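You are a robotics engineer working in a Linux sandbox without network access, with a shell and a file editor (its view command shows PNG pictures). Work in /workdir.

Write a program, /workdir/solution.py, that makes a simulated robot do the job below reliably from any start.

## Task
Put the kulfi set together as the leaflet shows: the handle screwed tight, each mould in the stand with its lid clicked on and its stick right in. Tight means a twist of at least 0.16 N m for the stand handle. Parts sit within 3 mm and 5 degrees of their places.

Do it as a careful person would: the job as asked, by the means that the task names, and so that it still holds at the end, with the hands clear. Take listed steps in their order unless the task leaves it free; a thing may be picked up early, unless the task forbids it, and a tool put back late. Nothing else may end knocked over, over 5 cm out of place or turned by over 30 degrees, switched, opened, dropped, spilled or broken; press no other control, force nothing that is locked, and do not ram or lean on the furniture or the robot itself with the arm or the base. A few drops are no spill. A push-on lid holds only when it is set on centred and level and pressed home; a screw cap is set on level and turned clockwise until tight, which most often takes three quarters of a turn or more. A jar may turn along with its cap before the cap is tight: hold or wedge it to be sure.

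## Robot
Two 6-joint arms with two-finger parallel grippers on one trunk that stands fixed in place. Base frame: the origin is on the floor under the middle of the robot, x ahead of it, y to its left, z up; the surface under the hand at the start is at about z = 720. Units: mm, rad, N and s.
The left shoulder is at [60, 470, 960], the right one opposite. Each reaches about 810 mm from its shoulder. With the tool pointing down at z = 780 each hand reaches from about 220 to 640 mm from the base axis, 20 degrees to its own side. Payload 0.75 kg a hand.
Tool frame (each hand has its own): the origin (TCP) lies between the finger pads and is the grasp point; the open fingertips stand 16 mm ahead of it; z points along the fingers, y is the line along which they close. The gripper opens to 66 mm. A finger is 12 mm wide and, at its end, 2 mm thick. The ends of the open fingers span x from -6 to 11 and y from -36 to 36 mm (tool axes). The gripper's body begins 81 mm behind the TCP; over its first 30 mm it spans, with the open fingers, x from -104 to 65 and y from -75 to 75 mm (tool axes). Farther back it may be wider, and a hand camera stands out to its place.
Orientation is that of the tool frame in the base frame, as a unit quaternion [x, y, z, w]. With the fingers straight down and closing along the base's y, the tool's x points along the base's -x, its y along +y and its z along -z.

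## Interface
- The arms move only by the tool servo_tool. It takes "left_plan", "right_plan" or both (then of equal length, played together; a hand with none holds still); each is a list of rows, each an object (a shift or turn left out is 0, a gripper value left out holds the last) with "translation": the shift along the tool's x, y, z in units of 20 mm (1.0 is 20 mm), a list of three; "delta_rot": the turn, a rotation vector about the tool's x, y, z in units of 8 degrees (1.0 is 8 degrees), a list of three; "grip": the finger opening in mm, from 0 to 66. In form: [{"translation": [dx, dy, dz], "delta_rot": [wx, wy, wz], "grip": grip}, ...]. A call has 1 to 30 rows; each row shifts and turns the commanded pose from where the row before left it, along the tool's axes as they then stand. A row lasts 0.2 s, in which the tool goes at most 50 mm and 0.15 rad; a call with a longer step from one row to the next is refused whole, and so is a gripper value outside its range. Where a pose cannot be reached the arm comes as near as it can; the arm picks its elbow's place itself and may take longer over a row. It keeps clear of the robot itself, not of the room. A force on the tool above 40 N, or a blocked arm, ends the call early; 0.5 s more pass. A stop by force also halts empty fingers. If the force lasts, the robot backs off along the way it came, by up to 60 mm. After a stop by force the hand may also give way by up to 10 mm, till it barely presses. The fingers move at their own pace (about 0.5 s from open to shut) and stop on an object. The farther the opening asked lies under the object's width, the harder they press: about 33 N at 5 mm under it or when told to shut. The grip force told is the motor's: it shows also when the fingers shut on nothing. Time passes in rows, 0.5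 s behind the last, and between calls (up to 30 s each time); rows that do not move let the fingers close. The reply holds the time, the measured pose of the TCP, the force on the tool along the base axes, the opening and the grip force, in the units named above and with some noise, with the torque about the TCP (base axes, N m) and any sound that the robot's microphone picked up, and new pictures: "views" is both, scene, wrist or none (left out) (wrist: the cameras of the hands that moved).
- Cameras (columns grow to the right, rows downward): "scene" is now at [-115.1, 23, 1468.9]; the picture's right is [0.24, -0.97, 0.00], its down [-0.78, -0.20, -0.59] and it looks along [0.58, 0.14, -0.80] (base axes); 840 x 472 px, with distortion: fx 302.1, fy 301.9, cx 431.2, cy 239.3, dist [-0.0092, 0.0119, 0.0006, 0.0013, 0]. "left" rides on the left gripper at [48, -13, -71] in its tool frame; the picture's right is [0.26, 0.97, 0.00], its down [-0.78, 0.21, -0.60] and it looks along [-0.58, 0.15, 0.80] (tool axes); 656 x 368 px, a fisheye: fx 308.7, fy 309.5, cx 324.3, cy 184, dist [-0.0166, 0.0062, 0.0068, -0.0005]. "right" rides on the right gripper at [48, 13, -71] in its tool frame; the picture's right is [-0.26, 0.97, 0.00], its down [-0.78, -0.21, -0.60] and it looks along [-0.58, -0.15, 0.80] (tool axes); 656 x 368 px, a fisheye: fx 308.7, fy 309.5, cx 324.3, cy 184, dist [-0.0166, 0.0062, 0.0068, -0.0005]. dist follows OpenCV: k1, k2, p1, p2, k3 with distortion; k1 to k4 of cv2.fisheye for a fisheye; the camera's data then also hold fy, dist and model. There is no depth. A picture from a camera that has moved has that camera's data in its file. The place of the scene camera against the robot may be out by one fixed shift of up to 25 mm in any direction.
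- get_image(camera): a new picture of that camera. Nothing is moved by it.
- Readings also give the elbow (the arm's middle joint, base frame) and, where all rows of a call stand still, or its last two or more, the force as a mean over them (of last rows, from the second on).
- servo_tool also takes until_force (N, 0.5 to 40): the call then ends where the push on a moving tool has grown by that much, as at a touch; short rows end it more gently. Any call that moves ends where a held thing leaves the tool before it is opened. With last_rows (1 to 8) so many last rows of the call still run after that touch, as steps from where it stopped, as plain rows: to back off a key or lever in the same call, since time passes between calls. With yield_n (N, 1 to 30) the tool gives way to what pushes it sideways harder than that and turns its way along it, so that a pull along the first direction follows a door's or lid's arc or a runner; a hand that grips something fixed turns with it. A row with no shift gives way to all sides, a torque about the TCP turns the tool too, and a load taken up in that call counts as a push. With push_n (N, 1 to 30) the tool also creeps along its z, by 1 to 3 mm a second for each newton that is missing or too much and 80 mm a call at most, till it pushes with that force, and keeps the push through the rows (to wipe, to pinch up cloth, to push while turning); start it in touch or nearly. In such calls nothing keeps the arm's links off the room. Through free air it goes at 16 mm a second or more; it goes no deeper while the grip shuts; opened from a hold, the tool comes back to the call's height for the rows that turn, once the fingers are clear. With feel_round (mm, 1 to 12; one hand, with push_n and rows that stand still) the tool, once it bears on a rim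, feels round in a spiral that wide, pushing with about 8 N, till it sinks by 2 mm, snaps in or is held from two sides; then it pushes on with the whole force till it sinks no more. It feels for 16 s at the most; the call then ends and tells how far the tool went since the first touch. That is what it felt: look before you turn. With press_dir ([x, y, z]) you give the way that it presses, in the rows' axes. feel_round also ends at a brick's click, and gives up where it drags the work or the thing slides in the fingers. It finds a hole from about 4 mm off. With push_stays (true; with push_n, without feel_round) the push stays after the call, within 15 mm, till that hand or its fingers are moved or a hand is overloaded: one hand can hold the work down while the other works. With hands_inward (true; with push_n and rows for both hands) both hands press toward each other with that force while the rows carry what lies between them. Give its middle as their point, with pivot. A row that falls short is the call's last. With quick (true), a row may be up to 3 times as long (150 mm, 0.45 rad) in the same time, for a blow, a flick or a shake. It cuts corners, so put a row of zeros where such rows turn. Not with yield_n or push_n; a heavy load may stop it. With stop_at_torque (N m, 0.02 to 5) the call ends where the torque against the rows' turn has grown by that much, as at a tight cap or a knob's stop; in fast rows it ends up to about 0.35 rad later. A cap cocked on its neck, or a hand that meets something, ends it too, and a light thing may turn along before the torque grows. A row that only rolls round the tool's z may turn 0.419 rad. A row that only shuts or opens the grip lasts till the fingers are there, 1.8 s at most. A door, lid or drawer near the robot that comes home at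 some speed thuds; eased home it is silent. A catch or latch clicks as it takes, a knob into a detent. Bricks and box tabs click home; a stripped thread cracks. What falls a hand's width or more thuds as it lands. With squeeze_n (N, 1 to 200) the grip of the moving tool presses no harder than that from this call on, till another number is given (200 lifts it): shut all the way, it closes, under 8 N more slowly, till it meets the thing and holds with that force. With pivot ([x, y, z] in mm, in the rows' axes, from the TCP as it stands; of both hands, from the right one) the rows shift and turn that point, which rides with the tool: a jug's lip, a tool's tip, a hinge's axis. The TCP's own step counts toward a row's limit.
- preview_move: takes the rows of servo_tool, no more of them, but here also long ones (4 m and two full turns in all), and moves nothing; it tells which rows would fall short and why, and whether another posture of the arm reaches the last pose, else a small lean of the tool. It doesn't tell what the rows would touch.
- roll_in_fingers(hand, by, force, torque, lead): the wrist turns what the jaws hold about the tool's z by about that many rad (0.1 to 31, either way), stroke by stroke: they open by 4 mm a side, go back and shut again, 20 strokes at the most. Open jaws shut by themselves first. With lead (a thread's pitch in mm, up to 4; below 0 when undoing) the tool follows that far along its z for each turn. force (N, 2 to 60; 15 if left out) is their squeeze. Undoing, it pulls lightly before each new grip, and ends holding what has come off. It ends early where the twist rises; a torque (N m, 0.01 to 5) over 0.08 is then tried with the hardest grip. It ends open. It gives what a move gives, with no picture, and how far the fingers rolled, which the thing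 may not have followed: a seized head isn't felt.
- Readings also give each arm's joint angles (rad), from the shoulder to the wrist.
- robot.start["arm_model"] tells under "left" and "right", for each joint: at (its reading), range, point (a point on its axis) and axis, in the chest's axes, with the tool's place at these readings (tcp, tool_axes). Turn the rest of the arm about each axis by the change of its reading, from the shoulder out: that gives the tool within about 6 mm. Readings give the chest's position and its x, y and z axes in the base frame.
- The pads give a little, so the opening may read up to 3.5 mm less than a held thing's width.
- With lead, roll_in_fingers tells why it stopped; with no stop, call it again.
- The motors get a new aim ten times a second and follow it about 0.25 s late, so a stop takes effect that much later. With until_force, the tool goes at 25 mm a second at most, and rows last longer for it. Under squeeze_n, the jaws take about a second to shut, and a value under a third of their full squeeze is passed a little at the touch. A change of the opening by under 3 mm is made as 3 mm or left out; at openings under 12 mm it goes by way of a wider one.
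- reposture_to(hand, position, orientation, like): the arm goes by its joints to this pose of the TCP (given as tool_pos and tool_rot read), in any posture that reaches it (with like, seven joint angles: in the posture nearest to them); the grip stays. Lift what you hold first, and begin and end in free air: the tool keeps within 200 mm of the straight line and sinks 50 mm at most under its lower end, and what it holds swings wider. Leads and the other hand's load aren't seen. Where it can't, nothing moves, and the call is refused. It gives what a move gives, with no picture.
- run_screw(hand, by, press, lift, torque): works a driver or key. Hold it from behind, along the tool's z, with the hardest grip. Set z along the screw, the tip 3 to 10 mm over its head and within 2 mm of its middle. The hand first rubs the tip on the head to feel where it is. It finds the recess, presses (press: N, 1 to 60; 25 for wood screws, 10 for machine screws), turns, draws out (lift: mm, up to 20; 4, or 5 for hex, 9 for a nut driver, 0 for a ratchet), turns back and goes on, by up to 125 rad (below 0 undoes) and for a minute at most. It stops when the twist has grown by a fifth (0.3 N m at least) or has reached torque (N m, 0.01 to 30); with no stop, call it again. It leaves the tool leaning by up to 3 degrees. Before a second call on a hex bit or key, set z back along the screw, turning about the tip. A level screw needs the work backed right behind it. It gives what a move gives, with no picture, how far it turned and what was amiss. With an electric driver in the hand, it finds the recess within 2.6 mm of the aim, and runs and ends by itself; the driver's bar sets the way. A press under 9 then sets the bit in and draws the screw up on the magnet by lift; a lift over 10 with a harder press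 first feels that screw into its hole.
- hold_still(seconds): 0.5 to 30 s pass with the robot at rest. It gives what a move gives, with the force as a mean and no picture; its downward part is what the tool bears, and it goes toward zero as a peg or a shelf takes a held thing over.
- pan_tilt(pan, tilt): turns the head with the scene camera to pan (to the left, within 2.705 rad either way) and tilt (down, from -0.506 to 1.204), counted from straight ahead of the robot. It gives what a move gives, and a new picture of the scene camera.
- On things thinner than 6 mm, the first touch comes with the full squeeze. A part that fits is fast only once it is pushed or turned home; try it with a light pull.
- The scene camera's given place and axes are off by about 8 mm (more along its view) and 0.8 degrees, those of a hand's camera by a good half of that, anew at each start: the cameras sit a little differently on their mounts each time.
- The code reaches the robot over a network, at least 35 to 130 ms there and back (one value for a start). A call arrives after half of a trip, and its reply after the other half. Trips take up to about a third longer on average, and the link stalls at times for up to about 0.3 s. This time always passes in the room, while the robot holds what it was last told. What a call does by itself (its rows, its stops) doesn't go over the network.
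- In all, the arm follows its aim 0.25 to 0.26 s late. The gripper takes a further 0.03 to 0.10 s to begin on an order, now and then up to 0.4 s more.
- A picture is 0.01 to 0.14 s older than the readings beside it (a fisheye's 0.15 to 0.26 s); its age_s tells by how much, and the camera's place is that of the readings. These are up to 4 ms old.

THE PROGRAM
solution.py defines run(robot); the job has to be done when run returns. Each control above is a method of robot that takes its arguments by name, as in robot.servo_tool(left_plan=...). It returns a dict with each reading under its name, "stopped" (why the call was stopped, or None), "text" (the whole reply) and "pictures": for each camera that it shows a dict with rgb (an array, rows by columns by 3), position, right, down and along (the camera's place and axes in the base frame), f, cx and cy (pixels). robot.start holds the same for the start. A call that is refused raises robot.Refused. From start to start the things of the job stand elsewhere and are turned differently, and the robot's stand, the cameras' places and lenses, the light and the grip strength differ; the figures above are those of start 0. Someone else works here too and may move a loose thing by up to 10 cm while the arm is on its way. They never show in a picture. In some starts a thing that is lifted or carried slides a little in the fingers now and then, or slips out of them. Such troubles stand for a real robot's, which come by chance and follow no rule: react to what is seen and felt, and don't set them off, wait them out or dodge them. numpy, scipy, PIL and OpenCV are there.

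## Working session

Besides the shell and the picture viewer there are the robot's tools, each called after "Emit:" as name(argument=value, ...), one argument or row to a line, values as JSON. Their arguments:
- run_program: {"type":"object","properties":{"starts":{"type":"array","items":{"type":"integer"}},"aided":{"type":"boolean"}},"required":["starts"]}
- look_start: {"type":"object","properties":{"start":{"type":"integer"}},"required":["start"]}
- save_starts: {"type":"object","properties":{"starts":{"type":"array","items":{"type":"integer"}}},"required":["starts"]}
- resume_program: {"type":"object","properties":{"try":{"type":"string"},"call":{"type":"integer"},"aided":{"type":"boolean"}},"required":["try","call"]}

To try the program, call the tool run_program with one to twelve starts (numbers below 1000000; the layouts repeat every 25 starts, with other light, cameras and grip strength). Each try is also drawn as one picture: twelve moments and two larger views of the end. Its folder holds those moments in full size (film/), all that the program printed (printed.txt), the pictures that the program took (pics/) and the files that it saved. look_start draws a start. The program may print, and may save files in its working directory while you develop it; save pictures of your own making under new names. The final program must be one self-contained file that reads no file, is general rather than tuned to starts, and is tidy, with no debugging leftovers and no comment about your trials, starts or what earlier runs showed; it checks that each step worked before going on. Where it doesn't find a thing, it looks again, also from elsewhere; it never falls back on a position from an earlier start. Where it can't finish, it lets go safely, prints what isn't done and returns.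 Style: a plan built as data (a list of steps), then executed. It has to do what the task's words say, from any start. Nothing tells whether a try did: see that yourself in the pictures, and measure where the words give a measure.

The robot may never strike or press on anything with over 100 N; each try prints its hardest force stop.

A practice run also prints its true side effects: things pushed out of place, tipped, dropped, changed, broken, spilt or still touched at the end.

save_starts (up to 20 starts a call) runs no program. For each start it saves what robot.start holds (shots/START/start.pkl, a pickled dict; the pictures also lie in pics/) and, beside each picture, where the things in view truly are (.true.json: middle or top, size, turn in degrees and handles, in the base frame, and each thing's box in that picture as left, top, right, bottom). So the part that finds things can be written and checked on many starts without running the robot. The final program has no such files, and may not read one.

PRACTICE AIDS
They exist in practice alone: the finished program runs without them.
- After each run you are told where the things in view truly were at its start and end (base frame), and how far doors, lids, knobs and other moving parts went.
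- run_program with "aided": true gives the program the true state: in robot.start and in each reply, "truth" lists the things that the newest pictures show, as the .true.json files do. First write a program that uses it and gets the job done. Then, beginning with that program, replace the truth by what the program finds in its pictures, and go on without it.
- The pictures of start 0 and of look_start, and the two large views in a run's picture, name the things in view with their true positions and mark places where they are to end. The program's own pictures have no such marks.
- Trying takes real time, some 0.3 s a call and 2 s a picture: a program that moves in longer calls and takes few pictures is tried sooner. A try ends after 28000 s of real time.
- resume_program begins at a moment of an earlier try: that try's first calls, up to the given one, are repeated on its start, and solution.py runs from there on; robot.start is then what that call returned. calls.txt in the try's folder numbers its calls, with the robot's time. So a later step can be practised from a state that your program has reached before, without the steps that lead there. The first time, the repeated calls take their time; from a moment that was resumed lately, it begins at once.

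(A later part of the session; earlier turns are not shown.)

```bash
cd /workdir && cat src/kin.py src/cam.py src/fit.py
```

```text
from collections import Counter, namedtuple
from contextlib import suppress
from functools import lru_cache, partial

import cv2
import numpy as np
from scipy.ndimage import map_coordinates
from scipy.sparse.csgraph import dijkstra
from scipy.spatial import ConvexHull
from scipy.spatial.transform import Rotation

# ---------------------------------------------------------------- geometry

UP = np.array([0.0, 0.0, 1.0])
DOWN = np.diag([-1.0, 1.0, -1.0])
HANDS = ("left", "right")
MIRROR = {"left": np.array([-1.0, 1, 1, -1, 1, -1]), "right": np.ones(6)}
SHOULDER = {"left": np.array([60.0, 470.0, 960.0]), "right": np.array([60.0, -470.0, 960.0])}
UPPER_ARM = np.array([59.55, 0.0, 300.0])
FOREARM = 300.0
WRIST_TO_TCP = 199.75
FULL_REACH, EASY_REACH = 603.0, 596.0
Q_LOW = np.array([-3.05, -1.81, 0.035, -3.05, -1.83, -3.05])
Q_HIGH = np.array([3.05, 1.22, 3.10, 3.05, 2.19, 3.05])


def first(items):
    return items[0]


def unit(v):
    return v / np.linalg.norm(v)


def azimuth(v):
    return np.arctan2(v[1], v[0])


def rot(v):
    return cv2.Rodrigues(np.array(v, float))[0]


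def rotvec(R):
    return Rotation.from_matrix(R).as_rotvec()


def rot_y(a):
    c, s = np.cos(a), np.sin(a)
    return np.array([[c, 0, s], [0, 1, 0], [-s, 0, c]])


def rot_z(a):
    c, s = np.cos(a), np.sin(a)
    return np.array([[c, -s, 0], [s, c, 0], [0, 0, 1]])


def align(a, b):
    """The shortest turn that takes direction a to direction b."""
    axis = np.cross(a, b)
    return rot(axis * np.arctan2(np.linalg.norm(axis), a @ b) / max(np.linalg.norm(axis), 1e-12))


def pose(p=(0, 0, 0), R=np.eye(3)):
    T = np.eye(4)
    T[:3, :3], T[:3, 3] = R, p
    return T


def inv(T):
    return pose(-T[:3, :3].T @ T[:3, 3], T[:3, :3].T)


def apply(T, points):
    return np.asarray(points, float) @ T[:3, :3].T + T[:3, 3]


def nudge(T, d):
    """T shifted by d[:3] and turned about its own origin by d[3:], both in the outer axes."""
    return pose(T[:3, 3] + d[:3], rot(d[3:]) @ T[:3, :3])


def shifted(T, offset):
    return pose(T[:3, 3] + offset, T[:3, :3])


def difference(A, B):
    """The d for which nudge(B, d) is A."""
    return np.r_[A[:3, 3] - B[:3, 3], rotvec(A[:3, :3] @ B[:3, :3].T)]


def lies(T):
    return T[2, 2] < 0.5


def hand_axes(heading, lean):
    """Tool axes with the fingers down, leaning by lean toward heading; the camera trails."""
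    return rot_z(heading) @ rot_y(-lean) @ DOWN


# ---------------------------------------------------------------- arm kinematics

def chain(hand, q):
    """Tool pose, joint points and joint axes; q counts as on the right arm."""
    R1 = rot_z(q[0])
    R2 = R1 @ rot_y(q[1])
    R3 = R2 @ rot_y(q[2])
    R4 = R3 @ rot_z(q[3])
    R5 = R4 @ rot_y(q[4])
    shoulder = SHOULDER[hand]
    elbow = shoulder + R2 @ UPPER_ARM
    wrist = elbow + R3[:, 2] * FOREARM
    tool = pose(wrist + R5[:, 2] * WRIST_TO_TCP, R5 @ rot_z(q[5]))
    points = np.array([shoulder, shoulder, elbow, wrist, wrist, wrist])
    axes = np.array([UP, R1[:, 1], R1[:, 1], R3[:, 2], R4[:, 1], R5[:, 2]])
    return tool, points, axes


def forward(hand, q):
    return chain(hand, q)[0]


def jacobian(hand, q):
    tool, points, axes = chain(hand, q)
    return np.vstack([np.cross(axes, tool[:3, 3] - points).T, axes.T])


def wrist_reach(hand, T):
    return np.linalg.norm(T[:3, 3] - WRIST_TO_TCP * T[:3, 2] - SHOULDER[hand])


def solve(hand, T):
    """Joint angles that come nearest to a tool pose, with the elbow up and the wrist unflipped."""
    w = T[:3, 3] - WRIST_TO_TCP * T[:3, 2] - SHOULDER[hand]
    upper, offset = np.linalg.norm(UPPER_ARM), np.arctan2(UPPER_ARM[0], UPPER_ARM[2])
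    c = np.clip((w @ w - upper ** 2 - FOREARM ** 2) / (2 * upper * FOREARM), -1, 1)
    bend = np.arccos(c)
    q1 = np.arctan2(w[1], w[0])
    q2 = np.arctan2(np.hypot(w[0], w[1]), w[2]) - np.arctan2(FOREARM * np.sin(bend), upper + FOREARM * c) - offset
    q3 = bend + offset
    W = (rot_z(q1) @ rot_y(q2 + q3)).T @ T[:3, :3]
    return np.array([q1, q2, q3, np.arctan2(W[1, 2], W[0, 2]), np.arccos(np.clip(W[2, 2], -1, 1)),
                     np.arctan2(W[2, 1], -W[2, 0])])


def inverse(hand, T, reach=FULL_REACH):
    """Joint angles for a tool pose, or None if it is out of reach."""
    if wrist_reach(hand, T) > reach:
        return None
    q = solve(hand, T)
    return q if np.all((q > Q_LOW) & (q < Q_HIGH)) else None
from kin import *  #dev
# ---------------------------------------------------------------- pictures

CHANNELS = np.array([[1 / 3, 1 / 3, 1 / 3], [0.7, 0.0, -0.7], [-0.5, 1.0, -0.5]], np.float32)


class Picture:
    """One picture with its lens; camera axes are right, down, along."""

    def __init__(self, data):
        self.rgb = np.asarray(data["rgb"])
        self.height, self.width = self.rgb.shape[:2]
        self.focal = np.array([data["f"], data.get("fy", data["f"])])
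        self.centre = np.array([data["cx"], data["cy"]])
        self.dist = np.array(data["dist"], float)
        self.fisheye = data["model"] == "fisheye"
        axes = np.column_stack([data["right"], data["down"], data["along"]])
        self.given = pose(data["position"], Rotation.from_matrix(axes).as_matrix())
        colour = self.rgb.astype(np.float32)
        lit = colour.mean(2) > 12
        colour *= 80.0 / max(np.median(colour[lit].mean(1)), 25.0) if lit.any() else 1.0
        self.channels = cv2.GaussianBlur(colour @ CHANNELS.T, (0, 0), 0.6)

    def sample(self, uv, image=None):
        image = self.channels if image is None else image
        uv = np.asarray(uv, np.float32)
        flat = uv.reshape(len(uv), -1, 2)
        got = cv2.remap(image, flat[..., 0], flat[..., 1], cv2.INTER_LINEAR, borderMode=cv2.BORDER_REPLICATE)
        return got.reshape(uv.shape[:-1] + image.shape[2:])

    def shows(self, uv, margin=3):
        inside = np.all((uv > margin) & (uv < np.array([self.width, self.height]) - 1 - margin), axis=-1)
        if self.fisheye:
            inside &= np.linalg.norm((uv - self.centre) / self.focal, axis=-1) < 1.04
        return inside

    def project(self, X):
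        """Pixels of points given in the camera's axes."""
        k = self.dist
        if self.fisheye:
            r = np.maximum(np.hypot(X[..., 0], X[..., 1]), 1e-9)
            t = np.minimum(np.arctan2(r, X[..., 2]), 1.5)
            t2 = t * t
            scale = t * (1 + t2 * (k[0] + t2 * (k[1] + t2 * (k[2] + t2 * k[3])))) / r
            return X[..., :2] * scale[..., None] * self.focal + self.centre
        xy = X[..., :2] / np.maximum(X[..., 2:], 1e-6)
        return self._distort(xy) * self.focal + self.centre

    def _distort(self, xy):
        k, x, y = self.dist, xy[..., 0], xy[..., 1]
        r2 = x * x + y * y
        radial = 1 + r2 * (k[0] + r2 * (k[1] + r2 * k[4]))
        return np.stack([x * radial + 2 * k[2] * x * y + k[3] * (r2 + 2 * x * x),
                         y * radial + k[2] * (r2 + 2 * y * y) + 2 * k[3] * x * y], -1)

    def rays(self, uv):
        """Unit rays in the camera's axes through pixels."""
        seen = (np.asarray(uv, float) - self.centre) / self.focal
        k = self.dist
        if self.fisheye:
            bent = np.maximum(np.linalg.norm(seen, axis=-1, keepdims=True), 1e-9)
            t = bent
            for _ in range(6):
                t2 = t * t
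                t = bent / (1 + t2 * (k[0] + t2 * (k[1] + t2 * (k[2] + t2 * k[3]))))
            return np.concatenate([seen / bent * np.sin(t), np.cos(t)], -1)
        xy = seen
        for _ in range(6):
            xy = xy + seen - self._distort(xy)
        d = np.concatenate([xy, np.ones_like(xy[..., :1])], -1)
        return d / np.linalg.norm(d, axis=-1, keepdims=True)
from cam import *  #dev
# ---------------------------------------------------------------- finding edges of known shapes

# What an edge looks like from inside to outside, as weights on brightness, warmth and greenness.
ANY = (0.0, 0.0, 0.0)
LIGHTER, DARKER = (1.0, 0.0, 0.0), (-1.0, 0.0, 0.0)
LESS_ORANGE, MORE_ORANGE = (0.0, -0.7, 0.0), (0.3, 0.6, 0.0)
LESS_GREEN = (0.0, 0.0, -1.0)


class Shape:
    """Edges and solids of a thing in its own axes: z up its middle, the origin at its foot."""

    def __init__(self):
        self.edges = np.zeros((0, 12))
        self.cones = []
        self.outlines = []
        self.rims = []
        self.hulls = []

    def _add(self, points, tangents, outward, cue):
        self.edges = np.vstack([self.edges, edge_rows(points, tangents, outward, cue)])

    def circle(self, r, z, cue=ANY, at=(0, 0), count=48):
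        radial = spokes(count)
        self._add(np.array([at[0], at[1], z]) + r * radial, np.cross(UP, radial), radial, cue)

    def line(self, a, b, cue=ANY, outward=UP, count=20):
        a, b = np.array(a, float), np.array(b, float)
        self._add(np.linspace(a, b, count + 2)[1:-1], unit(b - a), outward, cue)

    def cone(self, r0, z0, r1, z1, cue=None, at=(0, 0), bore=0.0, count=12):
        self.cones.append((at[0], at[1], r0, z0, r1, z1, bore))
        if cue is not None:
            self.outlines.append((np.array([at[0], at[1], 0.0]), r0, z0, r1, z1, cue, count))

    def lathe(self, profile, cue):
        """A round solid through (radius, height) corners from its foot up, seen by its outline."""
        corners = np.array([(0, profile[0][1]), *profile, (0, profile[-1][1])], float)
        normals = [unit(step[::-1] * (1, -1)) for step in np.diff(corners, axis=0)]
        for (r0, z0), (r1, z1) in zip(profile, profile[1:]):
            self.cone(r0, z0, r1, z1, cue, count=int(np.clip((z1 - z0) / 2.5, 1, 18)))
        for (r, z), below, above in zip(profile, normals, normals[1:]):
            self.rims.append((r, z, below, above, cue, spokes(int(12 + 1.5 * r))))

    def hull(self, corners):
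        self.hulls.append(np.unique(ConvexHull(corners).equations.round(5), axis=0))

    def edges_from(self, eye):
        """All edges, with the outlines that the round parts have when seen from eye."""
        rows = [self.edges]
        for at, r0, z0, r1, z1, cue, count in self.outlines:
            slope, d = (r1 - r0) / (z1 - z0), eye - at
            c = (r0 + slope * (d[2] - z0)) / max(np.hypot(d[0], d[1]), 1e-6)
            if abs(c) < 1:
                for a in np.arctan2(d[1], d[0]) + np.arccos(c) * np.array([1, -1]):
                    radial = np.array([np.cos(a), np.sin(a), 0])
                    points = np.linspace(at + r0 * radial + z0 * UP, at + r1 * radial + z1 * UP, count + 2)[1:-1]
                    rows.append(edge_rows(points, unit(UP + slope * radial), radial, cue))
        for r, z, below, above, cue, radial in self.rims:
            sight = np.column_stack([radial @ eye - r, np.full(len(radial), eye[2] - z)])
            out = radial[(sight @ below) * (sight @ above) < 0]
            slant = below + above
            rows.append(edge_rows(r * out + z * UP, out[:, [1, 0, 2]] * (-1, 1, 0), slant[0] * out + slant[1] * UP, cue))
        return np.vstack(rows)

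    def hides(self, eye, points, margin):
        """Whether the solids, grown by margin, lie between eye and each point."""
        ray = points - eye
        hidden = np.zeros(len(points), bool)
        dz = np.where(np.abs(ray[:, 2]) < 1e-6, 1e-6, ray[:, 2])
        for x, y, r0, z0, r1, z1, bore in self.cones:
            ta, tb = (z0 - margin - eye[2]) / dz, (z1 + margin - eye[2]) / dz
            t0, t1 = np.maximum(np.minimum(ta, tb), 0), np.minimum(np.maximum(ta, tb), 1)
            slope, o = (r1 - r0) / (z1 - z0), eye[:2] - (x, y)
            ra, rb = r0 + margin + slope * (eye[2] - z0), slope * dz
            dd, od = (ray[:, :2] ** 2).sum(1), ray[:, :2] @ o
            a, b, c = dd - rb * rb, od - ra * rb, o @ o - ra * ra
            nearest = np.clip(-b / np.where(np.abs(a) < 1e-9, 1e-9, a), t0, t1)
            hit = (t0 < t1) & np.any([a * t * t + 2 * b * t + c < 0 for t in (t0, t1, nearest)], axis=0)
            if bore:
                hit &= np.any([dd * t * t + 2 * od * t + o @ o > (bore - margin) ** 2 for t in (t0, t1)], axis=0)
            hidden |= hit
        for planes in self.hulls:
            rate = ray @ planes[:, :3].T
            t = (margin - planes[:, 3] - planes[:, :3] @ eye) / np.where(np.abs(rate) < 1e-9, 1e-9, rate)
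            enter, leave = np.where(rate <= -1e-9, t, 0).max(1), np.where(rate > -1e-9, t, 1).min(1)
            hidden |= np.maximum(enter, 0) < np.minimum(leave, 1)
        return hidden


def spokes(count):
    a = np.arange(count) * 2 * np.pi / count
    return np.column_stack([np.cos(a), np.sin(a), 0 * a])


def edge_rows(points, tangents, outward, cue):
    return np.hstack([np.broadcast_to(np.array(v, float), points.shape) for v in (points, tangents, outward, cue)])


def hidden_by(blockers, X):
    """Whether points in the camera's axes are behind any of the (shape, pose, margin) blockers."""
    hidden = np.zeros(len(X), bool)
    for shape, T, margin in blockers:
        back = inv(T)
        hidden |= shape.hides(back[:3, 3], apply(back, X), margin)
    return hidden


class Outline:
    """The visible edges of a shape at pose T in the camera's axes, and how they move with T."""

    def __init__(self, picture, shape, T, blockers):
        eye = inv(T)[:3, 3]
        rows = shape.edges_from(eye)
        rows = rows[~shape.hides(eye, rows[:, :3], -0.12)]
        X = apply(T, rows[:, :3])
        uv = picture.project(X)
        self.possible = len(rows)
        keep = picture.shows(uv) & (X[:, 2] > 5)
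        keep[keep] = ~hidden_by(blockers, X[keep])
        rows, X, uv = rows[keep], X[keep], uv[keep]
        slope = np.stack([(picture.project(X + 0.01 * e) - uv) / 0.01 for e in np.eye(3)], -1)
        along = np.einsum("nij,nj->ni", slope, rows[:, 3:6] @ T[:3, :3].T)
        normal = along[:, ::-1] * (1, -1) / np.maximum(np.linalg.norm(along, axis=1, keepdims=True), 1e-9)
        pull = np.einsum("ni,nij->nj", normal, slope)
        swell = (pull * (rows[:, 6:9] @ T[:3, :3].T)).sum(1, keepdims=True)
        side = np.where(swell < 0, -1.0, 1.0)
        self.points, self.uv, self.normal, self.cue = rows[:, :3], uv, normal * side, rows[:, 9:]
        self.arm = X - T[:3, 3]
        self.slope = slope
        self.J = np.hstack([pull * side, np.cross(self.arm, pull * side)])
        self.swelling = np.hstack([0.2 * np.abs(side), 0.08 * np.abs(swell)])

    def response(self, gradient):
        """Edge strength from 0 to 1 for channel gradients of shape (edges, samples, 3)."""
        signed = np.maximum(np.einsum("nkc,nc->nk", gradient, self.cue), 0)
        return np.where(self.cue.any(1)[:, None], signed, np.linalg.norm(gradient, axis=2))

    def candidates(self, picture, reach, count=5):
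        """Offsets along the normals, and strengths from 0 to 1, of the best edges within reach."""
        steps = np.arange(-reach - 1, reach + 1.01, 0.5)
        across = self.uv[:, None] + steps[None, :, None] * self.normal[:, None]
        tangent = self.normal[:, None, ::-1] * (1, -1)
        profile = sum(picture.sample(across + k * tangent) for k in (-1, 0, 1)) / 3
        strength = self.response(profile[:, 2:] - profile[:, :-2])
        before, here, after = strength[:, :-2], strength[:, 1:-1], strength[:, 2:]
        peak = np.where((here > before) & (here >= after), here, 0)
        offset = steps[2:-2] + 0.25 * (before - after) / np.minimum(before - 2 * here + after, -1e-6)
        best = np.argsort(-peak, axis=1)[:, :count]
        return np.take_along_axis(offset, best, 1), saturate(np.take_along_axis(peak, best, 1))


def saturate(strength):
    return strength ** 2 / (strength ** 2 + 12.0)


def likely_poses(picture, line, cov, count):
    """The best changes of pose on a grid over all that the covariance allows; also its pitch and size."""
    pick = np.linspace(0, len(line.uv) - 1, min(len(line.uv), 140)).astype(int)
    root = np.linalg.cholesky(cov + 1e-12 * np.eye(6))
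    slope = line.slope[pick]
    flow = np.concatenate([slope, np.cross(line.arm[pick, None], slope)], axis=2) @ root
    _, spread, axes = np.linalg.svd(line.J[pick] @ root / np.sqrt(len(pick)), full_matrices=False)
    step = 1.5
    while np.prod(2 * np.floor(3 * spread / step + 0.4) + 1) > 30000:
        step *= 1.15
    ticks = [np.arange(-n, n + 1) * step / max(s, 1e-9) for s in spread for n in [np.floor(3 * s / step + 0.4)]]
    grid = np.stack(np.meshgrid(*ticks, indexing="ij"), -1).reshape(-1, len(ticks))
    grid = grid[(grid ** 2).sum(1) < 14]
    if len(grid) == 1:
        return [np.zeros(6)], step, 1
    moved = line.uv[pick, None] + (flow @ (grid @ axes).T).transpose(0, 2, 1)
    smooth = cv2.GaussianBlur(picture.channels, (0, 0), 0.5 * step)
    half = line.normal[pick, None] * 0.7 * step
    gradient = picture.sample(moved + half, smooth) - picture.sample(moved - half, smooth)
    cue = line.cue[pick]
    signed = np.maximum(np.einsum("nkc,nc->nk", gradient, cue), 0)
    strength = np.where(cue.any(1)[:, None], signed, np.linalg.norm(gradient, axis=2))
    score = (strength / (strength + 15)).mean(0) - 0.004 * (grid ** 2).sum(1)
    found = []
    for _ in range(count):
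        best = grid[np.argmax(score)]
        found.append(root @ (best @ axes))
        score[np.linalg.norm((grid - best) * spread, axis=1) < 1.6 * step] = -9
        if score.max() < -8:
            break
    return found, step, len(grid)


class Fit:
    """A shape's pose drawn onto the picture's edges from a first guess, held near a prior.

    All edges together may lie a little outward or inward, from blur and from the shape's own errors.
    """

    def __init__(self, picture, shape, T, prior, cov, blockers, blur):
        self.T, self.support, self.count, self.score = T, 0.0, 0, -np.inf
        stiffness, change = np.eye(8), np.zeros(8)
        stiffness[:6, :6] = np.linalg.inv(cov + 1e-12 * np.eye(6))
        for widths in ((blur, 0.8 * blur, 0.6 * blur, 1.0, 0.8), (0.9, 0.7, 0.6, 0.6, 0.6)):
            line = Outline(picture, shape, self.T, blockers)
            if len(line.uv) < 8:
                return
            offset, strength = line.candidates(picture, np.ceil(2.5 * widths[0]))
            known, change[:6] = np.r_[difference(self.T, prior), 0, 0], 0
            J = np.hstack([line.J, line.swelling])
            trust = min(1.0, 60 / len(offset)) / 0.4 ** 2
            for width in widths:
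                miss = offset - (J @ change)[:, None]
                near = strength * np.exp(-0.5 * (miss / width) ** 2)
                share = near / (near.sum(1, keepdims=True) + 0.2)
                H = trust * (J.T * share.sum(1)) @ J
                pull = trust * J.T @ (share * miss).sum(1)
                change += np.linalg.solve(H + stiffness, pull - stiffness @ (known + change))
            self.T = nudge(self.T, change[:6])
        off = difference(self.T, prior)
        self.line, self.share, self.miss = line, share, miss  #dev
        self.information = H[:6, :6] - H[:6, 6:] @ np.linalg.solve(H[6:, 6:] + np.eye(2), H[6:, :6])
        self.count, self.support = len(offset), near.max(1).mean()
        self.surprise = off @ stiffness[:6, :6] @ off
        self.score = self.support - 0.004 * self.surprise


def locate(picture, shape, prior, cov, blockers, tries=4):
    """The best Fit of a shape that is expected at prior with covariance cov, or None if out of view."""
    line = Outline(picture, shape, prior, blockers)
    if len(line.uv) < 12:
        return None
    starts, step, tried = likely_poses(picture, line, cov, tries)
    fits = [Fit(picture, shape, nudge(prior, d), prior, cov, blockers, step) for d in starts]
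    best = max(fits, key=lambda f: f.score)
    if not best.count:
        return None
    best.luck = 0.45 * np.sqrt(np.log(tried) / best.count)
    return best
```

```bash
cd /workdir && cat src/shapes.py src/parts.py src/world.py src/spot.py
```

```text
from fit import *  #dev
# ---------------------------------------------------------------- the things and the hand, in mm

PLATE, PLATE_TOP = 73.2, 6.1
RING_SPACING, RING_RADIUS, RING_TOP = 60.0, 23.7, 53.8
SEAT_TOP, HUB_TOP, STUD_TOP = 8.0, 53.6, 68.0
SEATS = [RING_SPACING * np.array([np.cos(a), np.sin(a), 0]) for a in np.radians([45, 135, 225, 315])]


def stand_shape():
    s = Shape()
    corners = [unit(seat) * PLATE * np.sqrt(2) for seat in SEATS]
    for i, seat in enumerate(SEATS):
        a, b, at = corners[i], corners[i - 1], seat[:2]
        s.line(a + PLATE_TOP * UP, b + PLATE_TOP * UP, count=36)
        for r, z in ((RING_RADIUS, RING_TOP), (RING_RADIUS, 48.3), (19.5, RING_TOP), (18.15, 48.3)):
            s.circle(r, z, at=at, count=40)
        s.cone(RING_RADIUS, 48.3, RING_RADIUS, RING_TOP, at=at, bore=19.5)
        s.circle(16.0, 9.0, at=at, count=20)
        s.circle(13.0, 9.0, at=at, count=20)
        s.cone(16.0, PLATE_TOP, 16.0, 9.0, at=at, bore=13.0)
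        out = unit(seat)
        sides = [k * 3.85 * np.cross(UP, out) + z * UP for k in (1, -1) for z in (49.6, 52.0)]
        for side in sides:
            s.line(12 * out + side, 36 * out + side, count=5)
        s.hull([r * out + side for r in (0, 37) for side in sides])
    s.hull(corners + [c + PLATE_TOP * UP for c in corners])
    s.cone(11.0, PLATE_TOP, 11.0, HUB_TOP, ANY, count=8)
    s.circle(11.0, HUB_TOP, count=20)
    s.cone(3.0, HUB_TOP, 3.0, STUD_TOP, ANY, count=4)
    s.circle(3.0, STUD_TOP, count=12)
    return s


def finger_points(points, width, side):
    return (np.array(points, float) + (0, width / 2, 0)) * (1, side, 1)


def finger_edges(width):
    """The ridges of both fingers that a hand camera sees against the room, in tool axes."""
    s = Shape()
    for side in (1, -1):
        far_tip, far, tip, outer_tip, outer, inner, back = corners = finger_points(
            [(-3.5, 0.2, 17), (-25.3, 6.2, -45), (6.6, 0.2, 17), (6.6, 1.9, 17), (16.8, 23.2, -33),
             (16.3, 3.3, -33), (-25.3, 25, -45)], width, side)
        s.line(far_tip, far, LIGHTER, (-1, -side, 0), 24)
        s.line(outer_tip, outer, LIGHTER, (1, side, 1), 24)
        s.line(far_tip, tip, LIGHTER, (0, -side, 1), 8)
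        s.line(tip, outer_tip, LIGHTER, (0, 0, 1), 2)
        s.hull(corners)
    return s


@lru_cache(maxsize=None)
def finger_solids(width):
    s = Shape()
    for side in (1, -1):
        s.hull(finger_points([(-3.5, 0, 17), (6.6, 0, 17), (-3.5, 2, 17), (6.6, 2, 17), (-25, 6, -45),
                              (-25, 28, -45), (18, 25, -38), (17, 3.5, -38)], width, side))
        s.hull(finger_points([(x, y, z) for x, z, out in ((18, -37, 25), (25, -44, 27), (27, -55, 29), (20, -80, 42),
                                                          (-28, -80, 42), (-22, -37, 25)) for y in (4, out)],
                             width, side))
    return s


GRIPPER_BOXES = (((-32, 32), (-75, 75), (-140, -81)), ((-106, -30), (-27, 27), (-150, -81)),
                 ((30, 68), (-35, 35), (-110, -60)), ((-35, 35), (-40, 40), (-235, -140)))


def box(xs, ys, zs):
    return np.array([(x, y, z) for x in xs for y in ys for z in zs], float)


def gripper_body():
    s = Shape()
    for spans in GRIPPER_BOXES:
        s.hull(box(*spans))
    return s
from shapes import *  #dev
MOULD_HEIGHT, LID_HEIGHT, STICK_HEIGHT, HANDLE_HEIGHT = 89.6, 22.1, 114.0, 128.4
LID_DECK, LID_OVERLAP, STICK_SHOULDER = 14.2, 10.7, 75.0
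LEAFLET_SLOPE = 0.65


def mould_shape():
    s = Shape()
    s.cone(12.5, 0, 21.85, MOULD_HEIGHT, ANY, count=10)
    s.circle(21.85, MOULD_HEIGHT, DARKER)
    s.circle(20.3, MOULD_HEIGHT, LIGHTER)
    s.circle(12.5, 0, count=16)
    return s


def lid_shape():
    s = Shape()
    s.lathe([(25.45, 0), (24.75, LID_DECK)], LESS_ORANGE)
    s.circle(24.75, LID_DECK, count=36)
    s.cone(8.6, LID_DECK, 8.6, LID_HEIGHT)
    s.circle(8.6, LID_DECK, count=20)
    s.circle(8.6, LID_HEIGHT, count=20)
    s.circle(4.7, LID_HEIGHT, MORE_ORANGE, count=16)
    return s


def stick_shape():
    s = Shape()
    s.lathe([(1.7, 0), (2.8, 3.5)], LESS_GREEN)
    s.cone(2.8, 3.5, 2.94, STICK_SHOULDER, LESS_GREEN, count=18)
    s.lathe([(6.36, STICK_SHOULDER), (6.5, 110.3), (4.9, STICK_HEIGHT)], LESS_GREEN)
    return s


def handle_shape():
    s = Shape()
    s.lathe([(12.9, 0), (12.9, 3.2), (9.0, 16)], ANY)
    s.cone(9.0, 16, 5.0, 21.5)
    s.circle(9.0, 16, DARKER, count=24)
    s.circle(5.0, 21.5, LIGHTER, count=12)
    s.cone(5.0, 21.5, 4.9, 108, ANY, count=14)
    s.lathe([(9.4, 108.1), (13.6, 111.2), (13.6, 124.5), (11, HANDLE_HEIGHT)], LIGHTER)
    return s


def block_shape():
    """The block that the sticks stand in, long along its x."""
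    s = Shape()
    s.hull(box((-100, 100), (-30, 30), (0, 40)))
    for y in (-30, -10, 10, 30):
        s.line((-105, y, 40), (105, y, 40))
    return s


def leaflet_shape():
    """The leaflet, with the middle of its lower edge at the origin, leaning back along its x."""
    s = Shape()
    for z in np.linspace(0, 270, 14):
        s.line((LEAFLET_SLOPE * z, -240, z), (LEAFLET_SLOPE * z, 240, z))
    return s
from parts import *  #dev
# ---------------------------------------------------------------- one estimate of everything

TABLE_Z = 720.0
FIXED = np.array([0.02, 0.02, 0.02, 1e-4, 1e-4, 1e-4])
JOINT_OFFSET = np.array([0.02, 0.02, 0.025, 0.045, 0.045, 0.045])
JOINT_FLEX = np.array([1e-5, 0.001, 0.002, 0.005, 0.005, 1e-5])
JOINT_SLACK = np.array([0.0007, 0.0007, 0.001, 0.0015, 0.0015, 0.0015])


def carried(offset):
    """How a pose at offset from a frame's origin changes when that frame is nudged."""
    A = np.eye(6)
    A[:3, 3:] = np.cross(np.eye(3), offset).T
    return A


def turned(R):
    return np.kron(np.eye(2), R)


def gravity_torques(hand, q):
    tool, points, axes = chain(hand, q)
    shoulder, elbow, wrist = points[1:4]
    masses = ((0.8, shoulder + 0.7 * (elbow - shoulder), 2), (0.75, elbow + 0.6 * (wrist - elbow), 3),
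              (0.9, wrist + 90 * tool[:3, 2], 6))
    torques = np.zeros(6)
    for mass, centre, count in masses:
        torques[:count] += (np.cross(centre - points, -9.81e-3 * mass * UP) * axes).sum(1)[:count]
    return torques


class Frame:
    """A pose on a parent frame whose error is part of the estimate."""

    def __init__(self, world, parent, T, sigma):
        self.world, self.parent, self.T = world, parent, T
        self.slots = world.add(self, sigma)

    def shift(self, d):
        self.T = nudge(self.T, d)

    def place(self):
        """The pose in the base frame and its derivative by all errors of the estimate."""
        above, J = self.parent.place() if self.parent else (np.eye(4), np.zeros((6, len(self.world.cov))))
        T = above @ self.T
        J = carried(T[:3, 3] - above[:3, 3]) @ J
        J[:, self.slots] += turned(above[:3, :3])
        return T, J

    @property
    def at(self):
        return self.parent.at @ self.T if self.parent else self.T

    def loosen(self, sigma, height=0.0):
        """Add doubt about the place of the point at that height on the own axis, and about turns round it."""
        A = carried(-height * self.T[:3, 2])
        self.world.cov[self.slots, self.slots] += A @ np.diag(np.square(sigma)) @ A.T

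    def reset(self, parent, T, sigma, height=0.0):
        self.parent, self.T = parent, T
        self.world.cov[self.slots, :] = self.world.cov[:, self.slots] = 0
        self.loosen(sigma, height)


class Tool:
    """Where a tool truly is: the joint readings plus offsets, flex under weight and a wandering rest."""

    def __init__(self, world, hand, q):
        self.world, self.hand, self.q = world, hand, q
        self.errors = np.zeros(18)
        self.slots = world.add(self, np.r_[JOINT_OFFSET, JOINT_FLEX, JOINT_SLACK])

    def shift(self, d):
        self.errors += d

    def error_terms(self, q):
        return np.hstack([np.eye(6), np.diag(gravity_torques(self.hand, q)), np.eye(6)])

    def true_joints(self, q):
        return q + self.error_terms(q) @ self.errors

    def motor_joints(self, q):
        return q - self.error_terms(q) @ self.errors

    @property
    def at(self):
        return forward(self.hand, self.true_joints(self.q))

    def place(self):
        q = self.true_joints(self.q)
        J = np.zeros((6, len(self.world.cov)))
        J[:, self.slots] = jacobian(self.hand, q) @ self.error_terms(self.q)
        return forward(self.hand, q), J

    def moved_to(self, q):
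        kept = np.exp(-np.linalg.norm(q - self.q) / 0.6 - 0.01)
        slack = slice(self.slots.stop - 6, self.slots.stop)
        self.q = q
        self.errors[12:] *= kept
        self.world.cov[slack, :] *= kept
        self.world.cov[:, slack] *= kept
        self.world.cov[slack, slack] += (1 - kept ** 2) * np.diag(JOINT_SLACK ** 2)


class World:
    """A Kalman filter over the arms' and cameras' errors and the places of all things."""

    def __init__(self):
        self.cov = np.zeros((0, 0))
        self.members = []
        self.table = Frame(self, None, pose([0, 0, TABLE_Z]), np.r_[0.01, 0.01, 3.0, 5e-4, 5e-4, 1e-5])

    def add(self, member, sigma):
        n = len(self.cov)
        self.cov = np.pad(self.cov, (0, len(sigma)))
        self.cov[n:, n:] = np.diag(np.square(sigma))
        self.members.append(member)
        return slice(n, n + len(sigma))

    def relative(self, viewer, frame):
        """The pose of frame in the viewer's axes and its derivative."""
        (V, Jv), (T, Jt) = viewer.place(), frame.place()
        return inv(V) @ T, turned(V[:3, :3].T) @ (Jt - carried(T[:3, 3] - V[:3, 3]) @ Jv)

    def learn(self, J, expected_cov, change, information):
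        """Take in that a pose with derivative J was best explained after the given change."""
        stiffness = np.linalg.inv(expected_cov)
        gain = self.cov @ J.T @ stiffness
        step = gain @ change
        for member in self.members:
            member.shift(step[member.slots])
        self.cov = self.cov - gain @ (expected_cov - np.linalg.inv(stiffness + information)) @ gain.T
        self.cov = (self.cov + self.cov.T) / 2

    def expect(self, camera, frame):
        T, J = self.relative(camera, frame)
        ray, distance = unit(T[:3, 3]), np.linalg.norm(T[:3, 3])
        floor = np.diag([(0.05 + 0.0005 * distance) ** 2] * 3 + [0.002 ** 2] * 3)
        floor[:3, :3] += np.outer(ray, ray) * (0.003 * distance) ** 2
        return T, J, J @ self.cov @ J.T + floor
from world import *  #dev
# ---------------------------------------------------------------- spotting things on the table by colour

WOOD, GREY, DARK, PALE, ORANGE, GREEN, BEECH, GLINT = range(8)


def ramp(value, low, high):
    return np.clip((value - low) / (high - low), 0, 1)


def ring(r, z, count=10):
    return r * spokes(count) + z * UP


def column(*heights):
    return np.outer(heights, UP)


def frame_of(x, y, z):
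    corners = np.array([(x, y, z), (-x, y, z), (-x, -y, z), (x, -y, z)], float)
    return np.vstack([np.linspace(a, b, 2 + int(np.linalg.norm(b - a) / 35))[1:]
                      for a, b in zip(corners, np.roll(corners, 1, 0))])


def lying(height, radius, slope=0.0):
    """The pose of a thing that lies along x, with the ring at that height of its own on the origin."""
    R = rot_y(np.pi / 2 - slope)
    return pose(radius * UP - height * R[:, 2], R)


def flanks(*points):
    return np.vstack([points, np.multiply(points, (1, -1, 1))])


def table_grid(xs, ys, pitch):
    return box(np.arange(*xs, pitch), np.arange(*ys, pitch), [TABLE_Z])


# How a thing looks when it rests on a spot of the table: its pose there, the turns to try, and marks,
# each of them some points, a colour and whether they show it.
Look = namedtuple("Look", "rest turns marks")

STAND_LOOKS = [Look(pose(), range(0, 90, 5), [
    (column(6), PALE, 1), (ring(125, 0, 4), PALE, 0), (frame_of(66, 66, 6), GREY, 1), (frame_of(60, 60, 6), PALE, 1),
    (frame_of(82, 82, 3), GREY, 0)])]
HANDLE_LOOKS = [Look(pose(), [0], [
    (column(118), DARK, 1), (ring(7, 118), DARK, 1), (ring(24, 118), DARK, 0), (column(8, 13, 18), GREY, 1),
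    (column(8, 13), DARK, 0), (ring(25, 5), WOOD, 1)])]
HANDLE_LOOKS += [Look(lying(118, 13.6, 0.006), range(0, 360, 3), [
    (column(13), DARK, 1), (ring(7, 13), DARK, 1), (ring(24, 13), DARK, 0),
    (box([-25, -40, -55, -70, -85, -100, -112], [0], [13]), GREY, 1), (box([-25, -45, -65, -85], [-14, 14], [13]), WOOD, 1)])]
MOULD_LOOKS = [Look(pose(), [0], [
    (column(89), GREY, 1), (ring(10, 89), DARK, 1), (ring(15, 89), GREY, 1), (ring(20.7, 89, 16), GLINT, 1),
    (ring(16, 89), PALE, 0), (ring(31, 89), DARK, 0)])]
MOULD_LOOKS += [Look(lying(82, 21.0, 0.104), range(0, 360, 6), [
    (box([-37], [0], [17]), GREY, 1), (flanks((0, 12, 21), (-25, 9, 18), (-50, 7, 16), (-75, 5, 13)), GREY, 1),
    (flanks((0, 28, 21), (-25, 25, 18), (-50, 22, 16), (-75, 19, 13)), GREY, 0),
    (flanks((28, 8, 24), (-96, 5, 11)), GREY, 0)])]
LID_LOOKS = [Look(pose(), [0], [
    (ring(18, 14, 3), ORANGE, 1), (ring(21, 12), ORANGE, 1), (ring(34, 7), ORANGE, 0), (ring(38, 3), WOOD, 1)])]
STICK_LOOKS = [Look(pose(8 * UP), [0], [
    (column(95), GREEN, 1), (column(80, 90, 100, 110), GREEN, 1), (column(48, 56, 64, 72), GREEN, 1),
    (column(132), GREEN, 0), (column(25), GREEN, 0), (ring(18, 40), WOOD, 1)])]
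STICK_LOOKS += [Look(lying(100, 6.4), range(0, 360, 3), [
    (column(6), GREEN, 1), (box([-18, -6, 6], [-3, 3], [6]), GREEN, 1), (box([-35, -55, -75, -90], [0], [6]), GREEN, 1),
    (box([-45, -65, -85], [-8, 8], [6]), GREEN, 0), (box([-112, 24], [0], [6]), GREEN, 0)])]
BLOCK_LOOKS = [Look(pose(), range(0, 180, 6), [
    (ring(22, 40, 3), BEECH, 1), (frame_of(94, 24, 40), BEECH, 1), (frame_of(94, 24, 4), BEECH, 1),
    (frame_of(116, 58, 20), BEECH, 0)])]
ALONG_LEAFLET = np.linspace(-200, 200, 21)
LEAFLET_LOOKS = [Look(pose(), range(-60, 61, 3), [
    (box([8], [0], [12]), PALE, 1), (box([-10], [-100, 0, 100], [0]), WOOD, 1), (box([5], ALONG_LEAFLET, [8]), PALE, 1),
    (box([-8], ALONG_LEAFLET, [0]), WOOD, 1), (box([100], ALONG_LEAFLET, [150]), PALE, 1),
    (box([13], [-225, 225], [20]), PALE, 0)])]


class Overview:
    """A picture's colours, told by how they differ from the table's wood, and the camera that took it."""

    def __init__(self, picture, camera, table):
        self.picture, self.camera = picture, camera
        log = np.log(cv2.GaussianBlur(picture.rgb.astype(np.float32), (0, 0), 0.6) + 8)
        uv = self.pixels(table)
        samples = picture.sample(uv[picture.shows(uv)][::7], log)
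        warm = samples[:, 0] - samples[:, 2]
        log -= np.median(samples[warm > np.percentile(warm, 85) - 0.25], axis=0)
        light, warmth, green = log.mean(2), log[..., 0] - log[..., 2], log @ np.float32([-0.45, 1, -0.55])
        grey, orange = ramp(-warmth, 0.12, 0.4), ramp(warmth, 0.2, 0.55)
        leafy = ramp(green, 0.1, 0.26) * ramp(-warmth, -0.25, -0.1)
        wood = (1 - grey) * (1 - orange) * (1 - leafy)
        self.maps = [wood, grey, ramp(-light, 0.1, 0.35) * ramp(-warmth, 0.05, 0.25), grey * ramp(light, 0, 0.25), orange,
                     leafy, ramp(cv2.GaussianBlur(green, (0, 0), 1.2), 0.015, 0.06) * (1 - orange),
                     ramp(cv2.dilate(light - cv2.GaussianBlur(light, (0, 0), 2.0), np.ones((3, 3))), 0.04, 0.11)]

    def pixels(self, points):
        return self.picture.project(apply(inv(self.camera.at), points))

    def colour(self, points, colour):
        uv = self.pixels(points)
        return map_coordinates(self.maps[colour], [uv[..., 1], uv[..., 0]], order=1, cval=0.3)

    def table_top(self):
        """The half planes, in pixels, that bound the largest stretch of wood."""
        wood = cv2.morphologyEx(np.uint8(self.maps[WOOD] > 0.7), cv2.MORPH_OPEN, np.ones((7, 7)))
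        _, labels, stats, _ = cv2.connectedComponentsWithStats(wood)
        return ConvexHull(np.argwhere(labels == 1 + np.argmax(stats[1:, cv2.CC_STAT_AREA]))[:, ::-1]).equations

    def spot(self, look, places, count):
        """The poses on these places at which a look fits best, each with a score up to 1."""
        found = []
        for turn in np.radians(look.turns):
            left, score = places, np.ones(len(places))
            for points, colour, shown in look.marks:
                share = self.colour(left[:, None] + points @ rot_z(turn).T, colour).mean(1)
                score *= ramp(share if shown else 1 - share, 0.2, 0.95)
                left, score = left[score > 0.08], score[score > 0.08]
            found.append(np.column_stack([score, left, np.full(len(left), turn)]))
        found, best = np.vstack(found), []
        while len(found) and len(best) < count:
            top = found[np.argmax(found[:, 0])]
            distance = np.linalg.norm(found[:, 1:4] - top[1:4], axis=1)
            like = found[(distance < 20) & (found[:, 0] > 0.93 * top[0]) & (np.abs(found[:, 4] - top[4]) < 0.3)].mean(0)
            best.append((top[0], pose(like[1:4], rot_z(like[4])) @ look.rest))
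            found = found[distance > 32]
        return best

    def spot_all(self, looks, places, count):
        """The poses at which any of these looks fits, the likeliest first."""
        hits = [(score / (2 if lies(T) else 1), T)
                for look in looks for score, T in self.spot(look, places, count) if score > 0.2]
        return [T for _, T in sorted(hits, key=first, reverse=True)]
```

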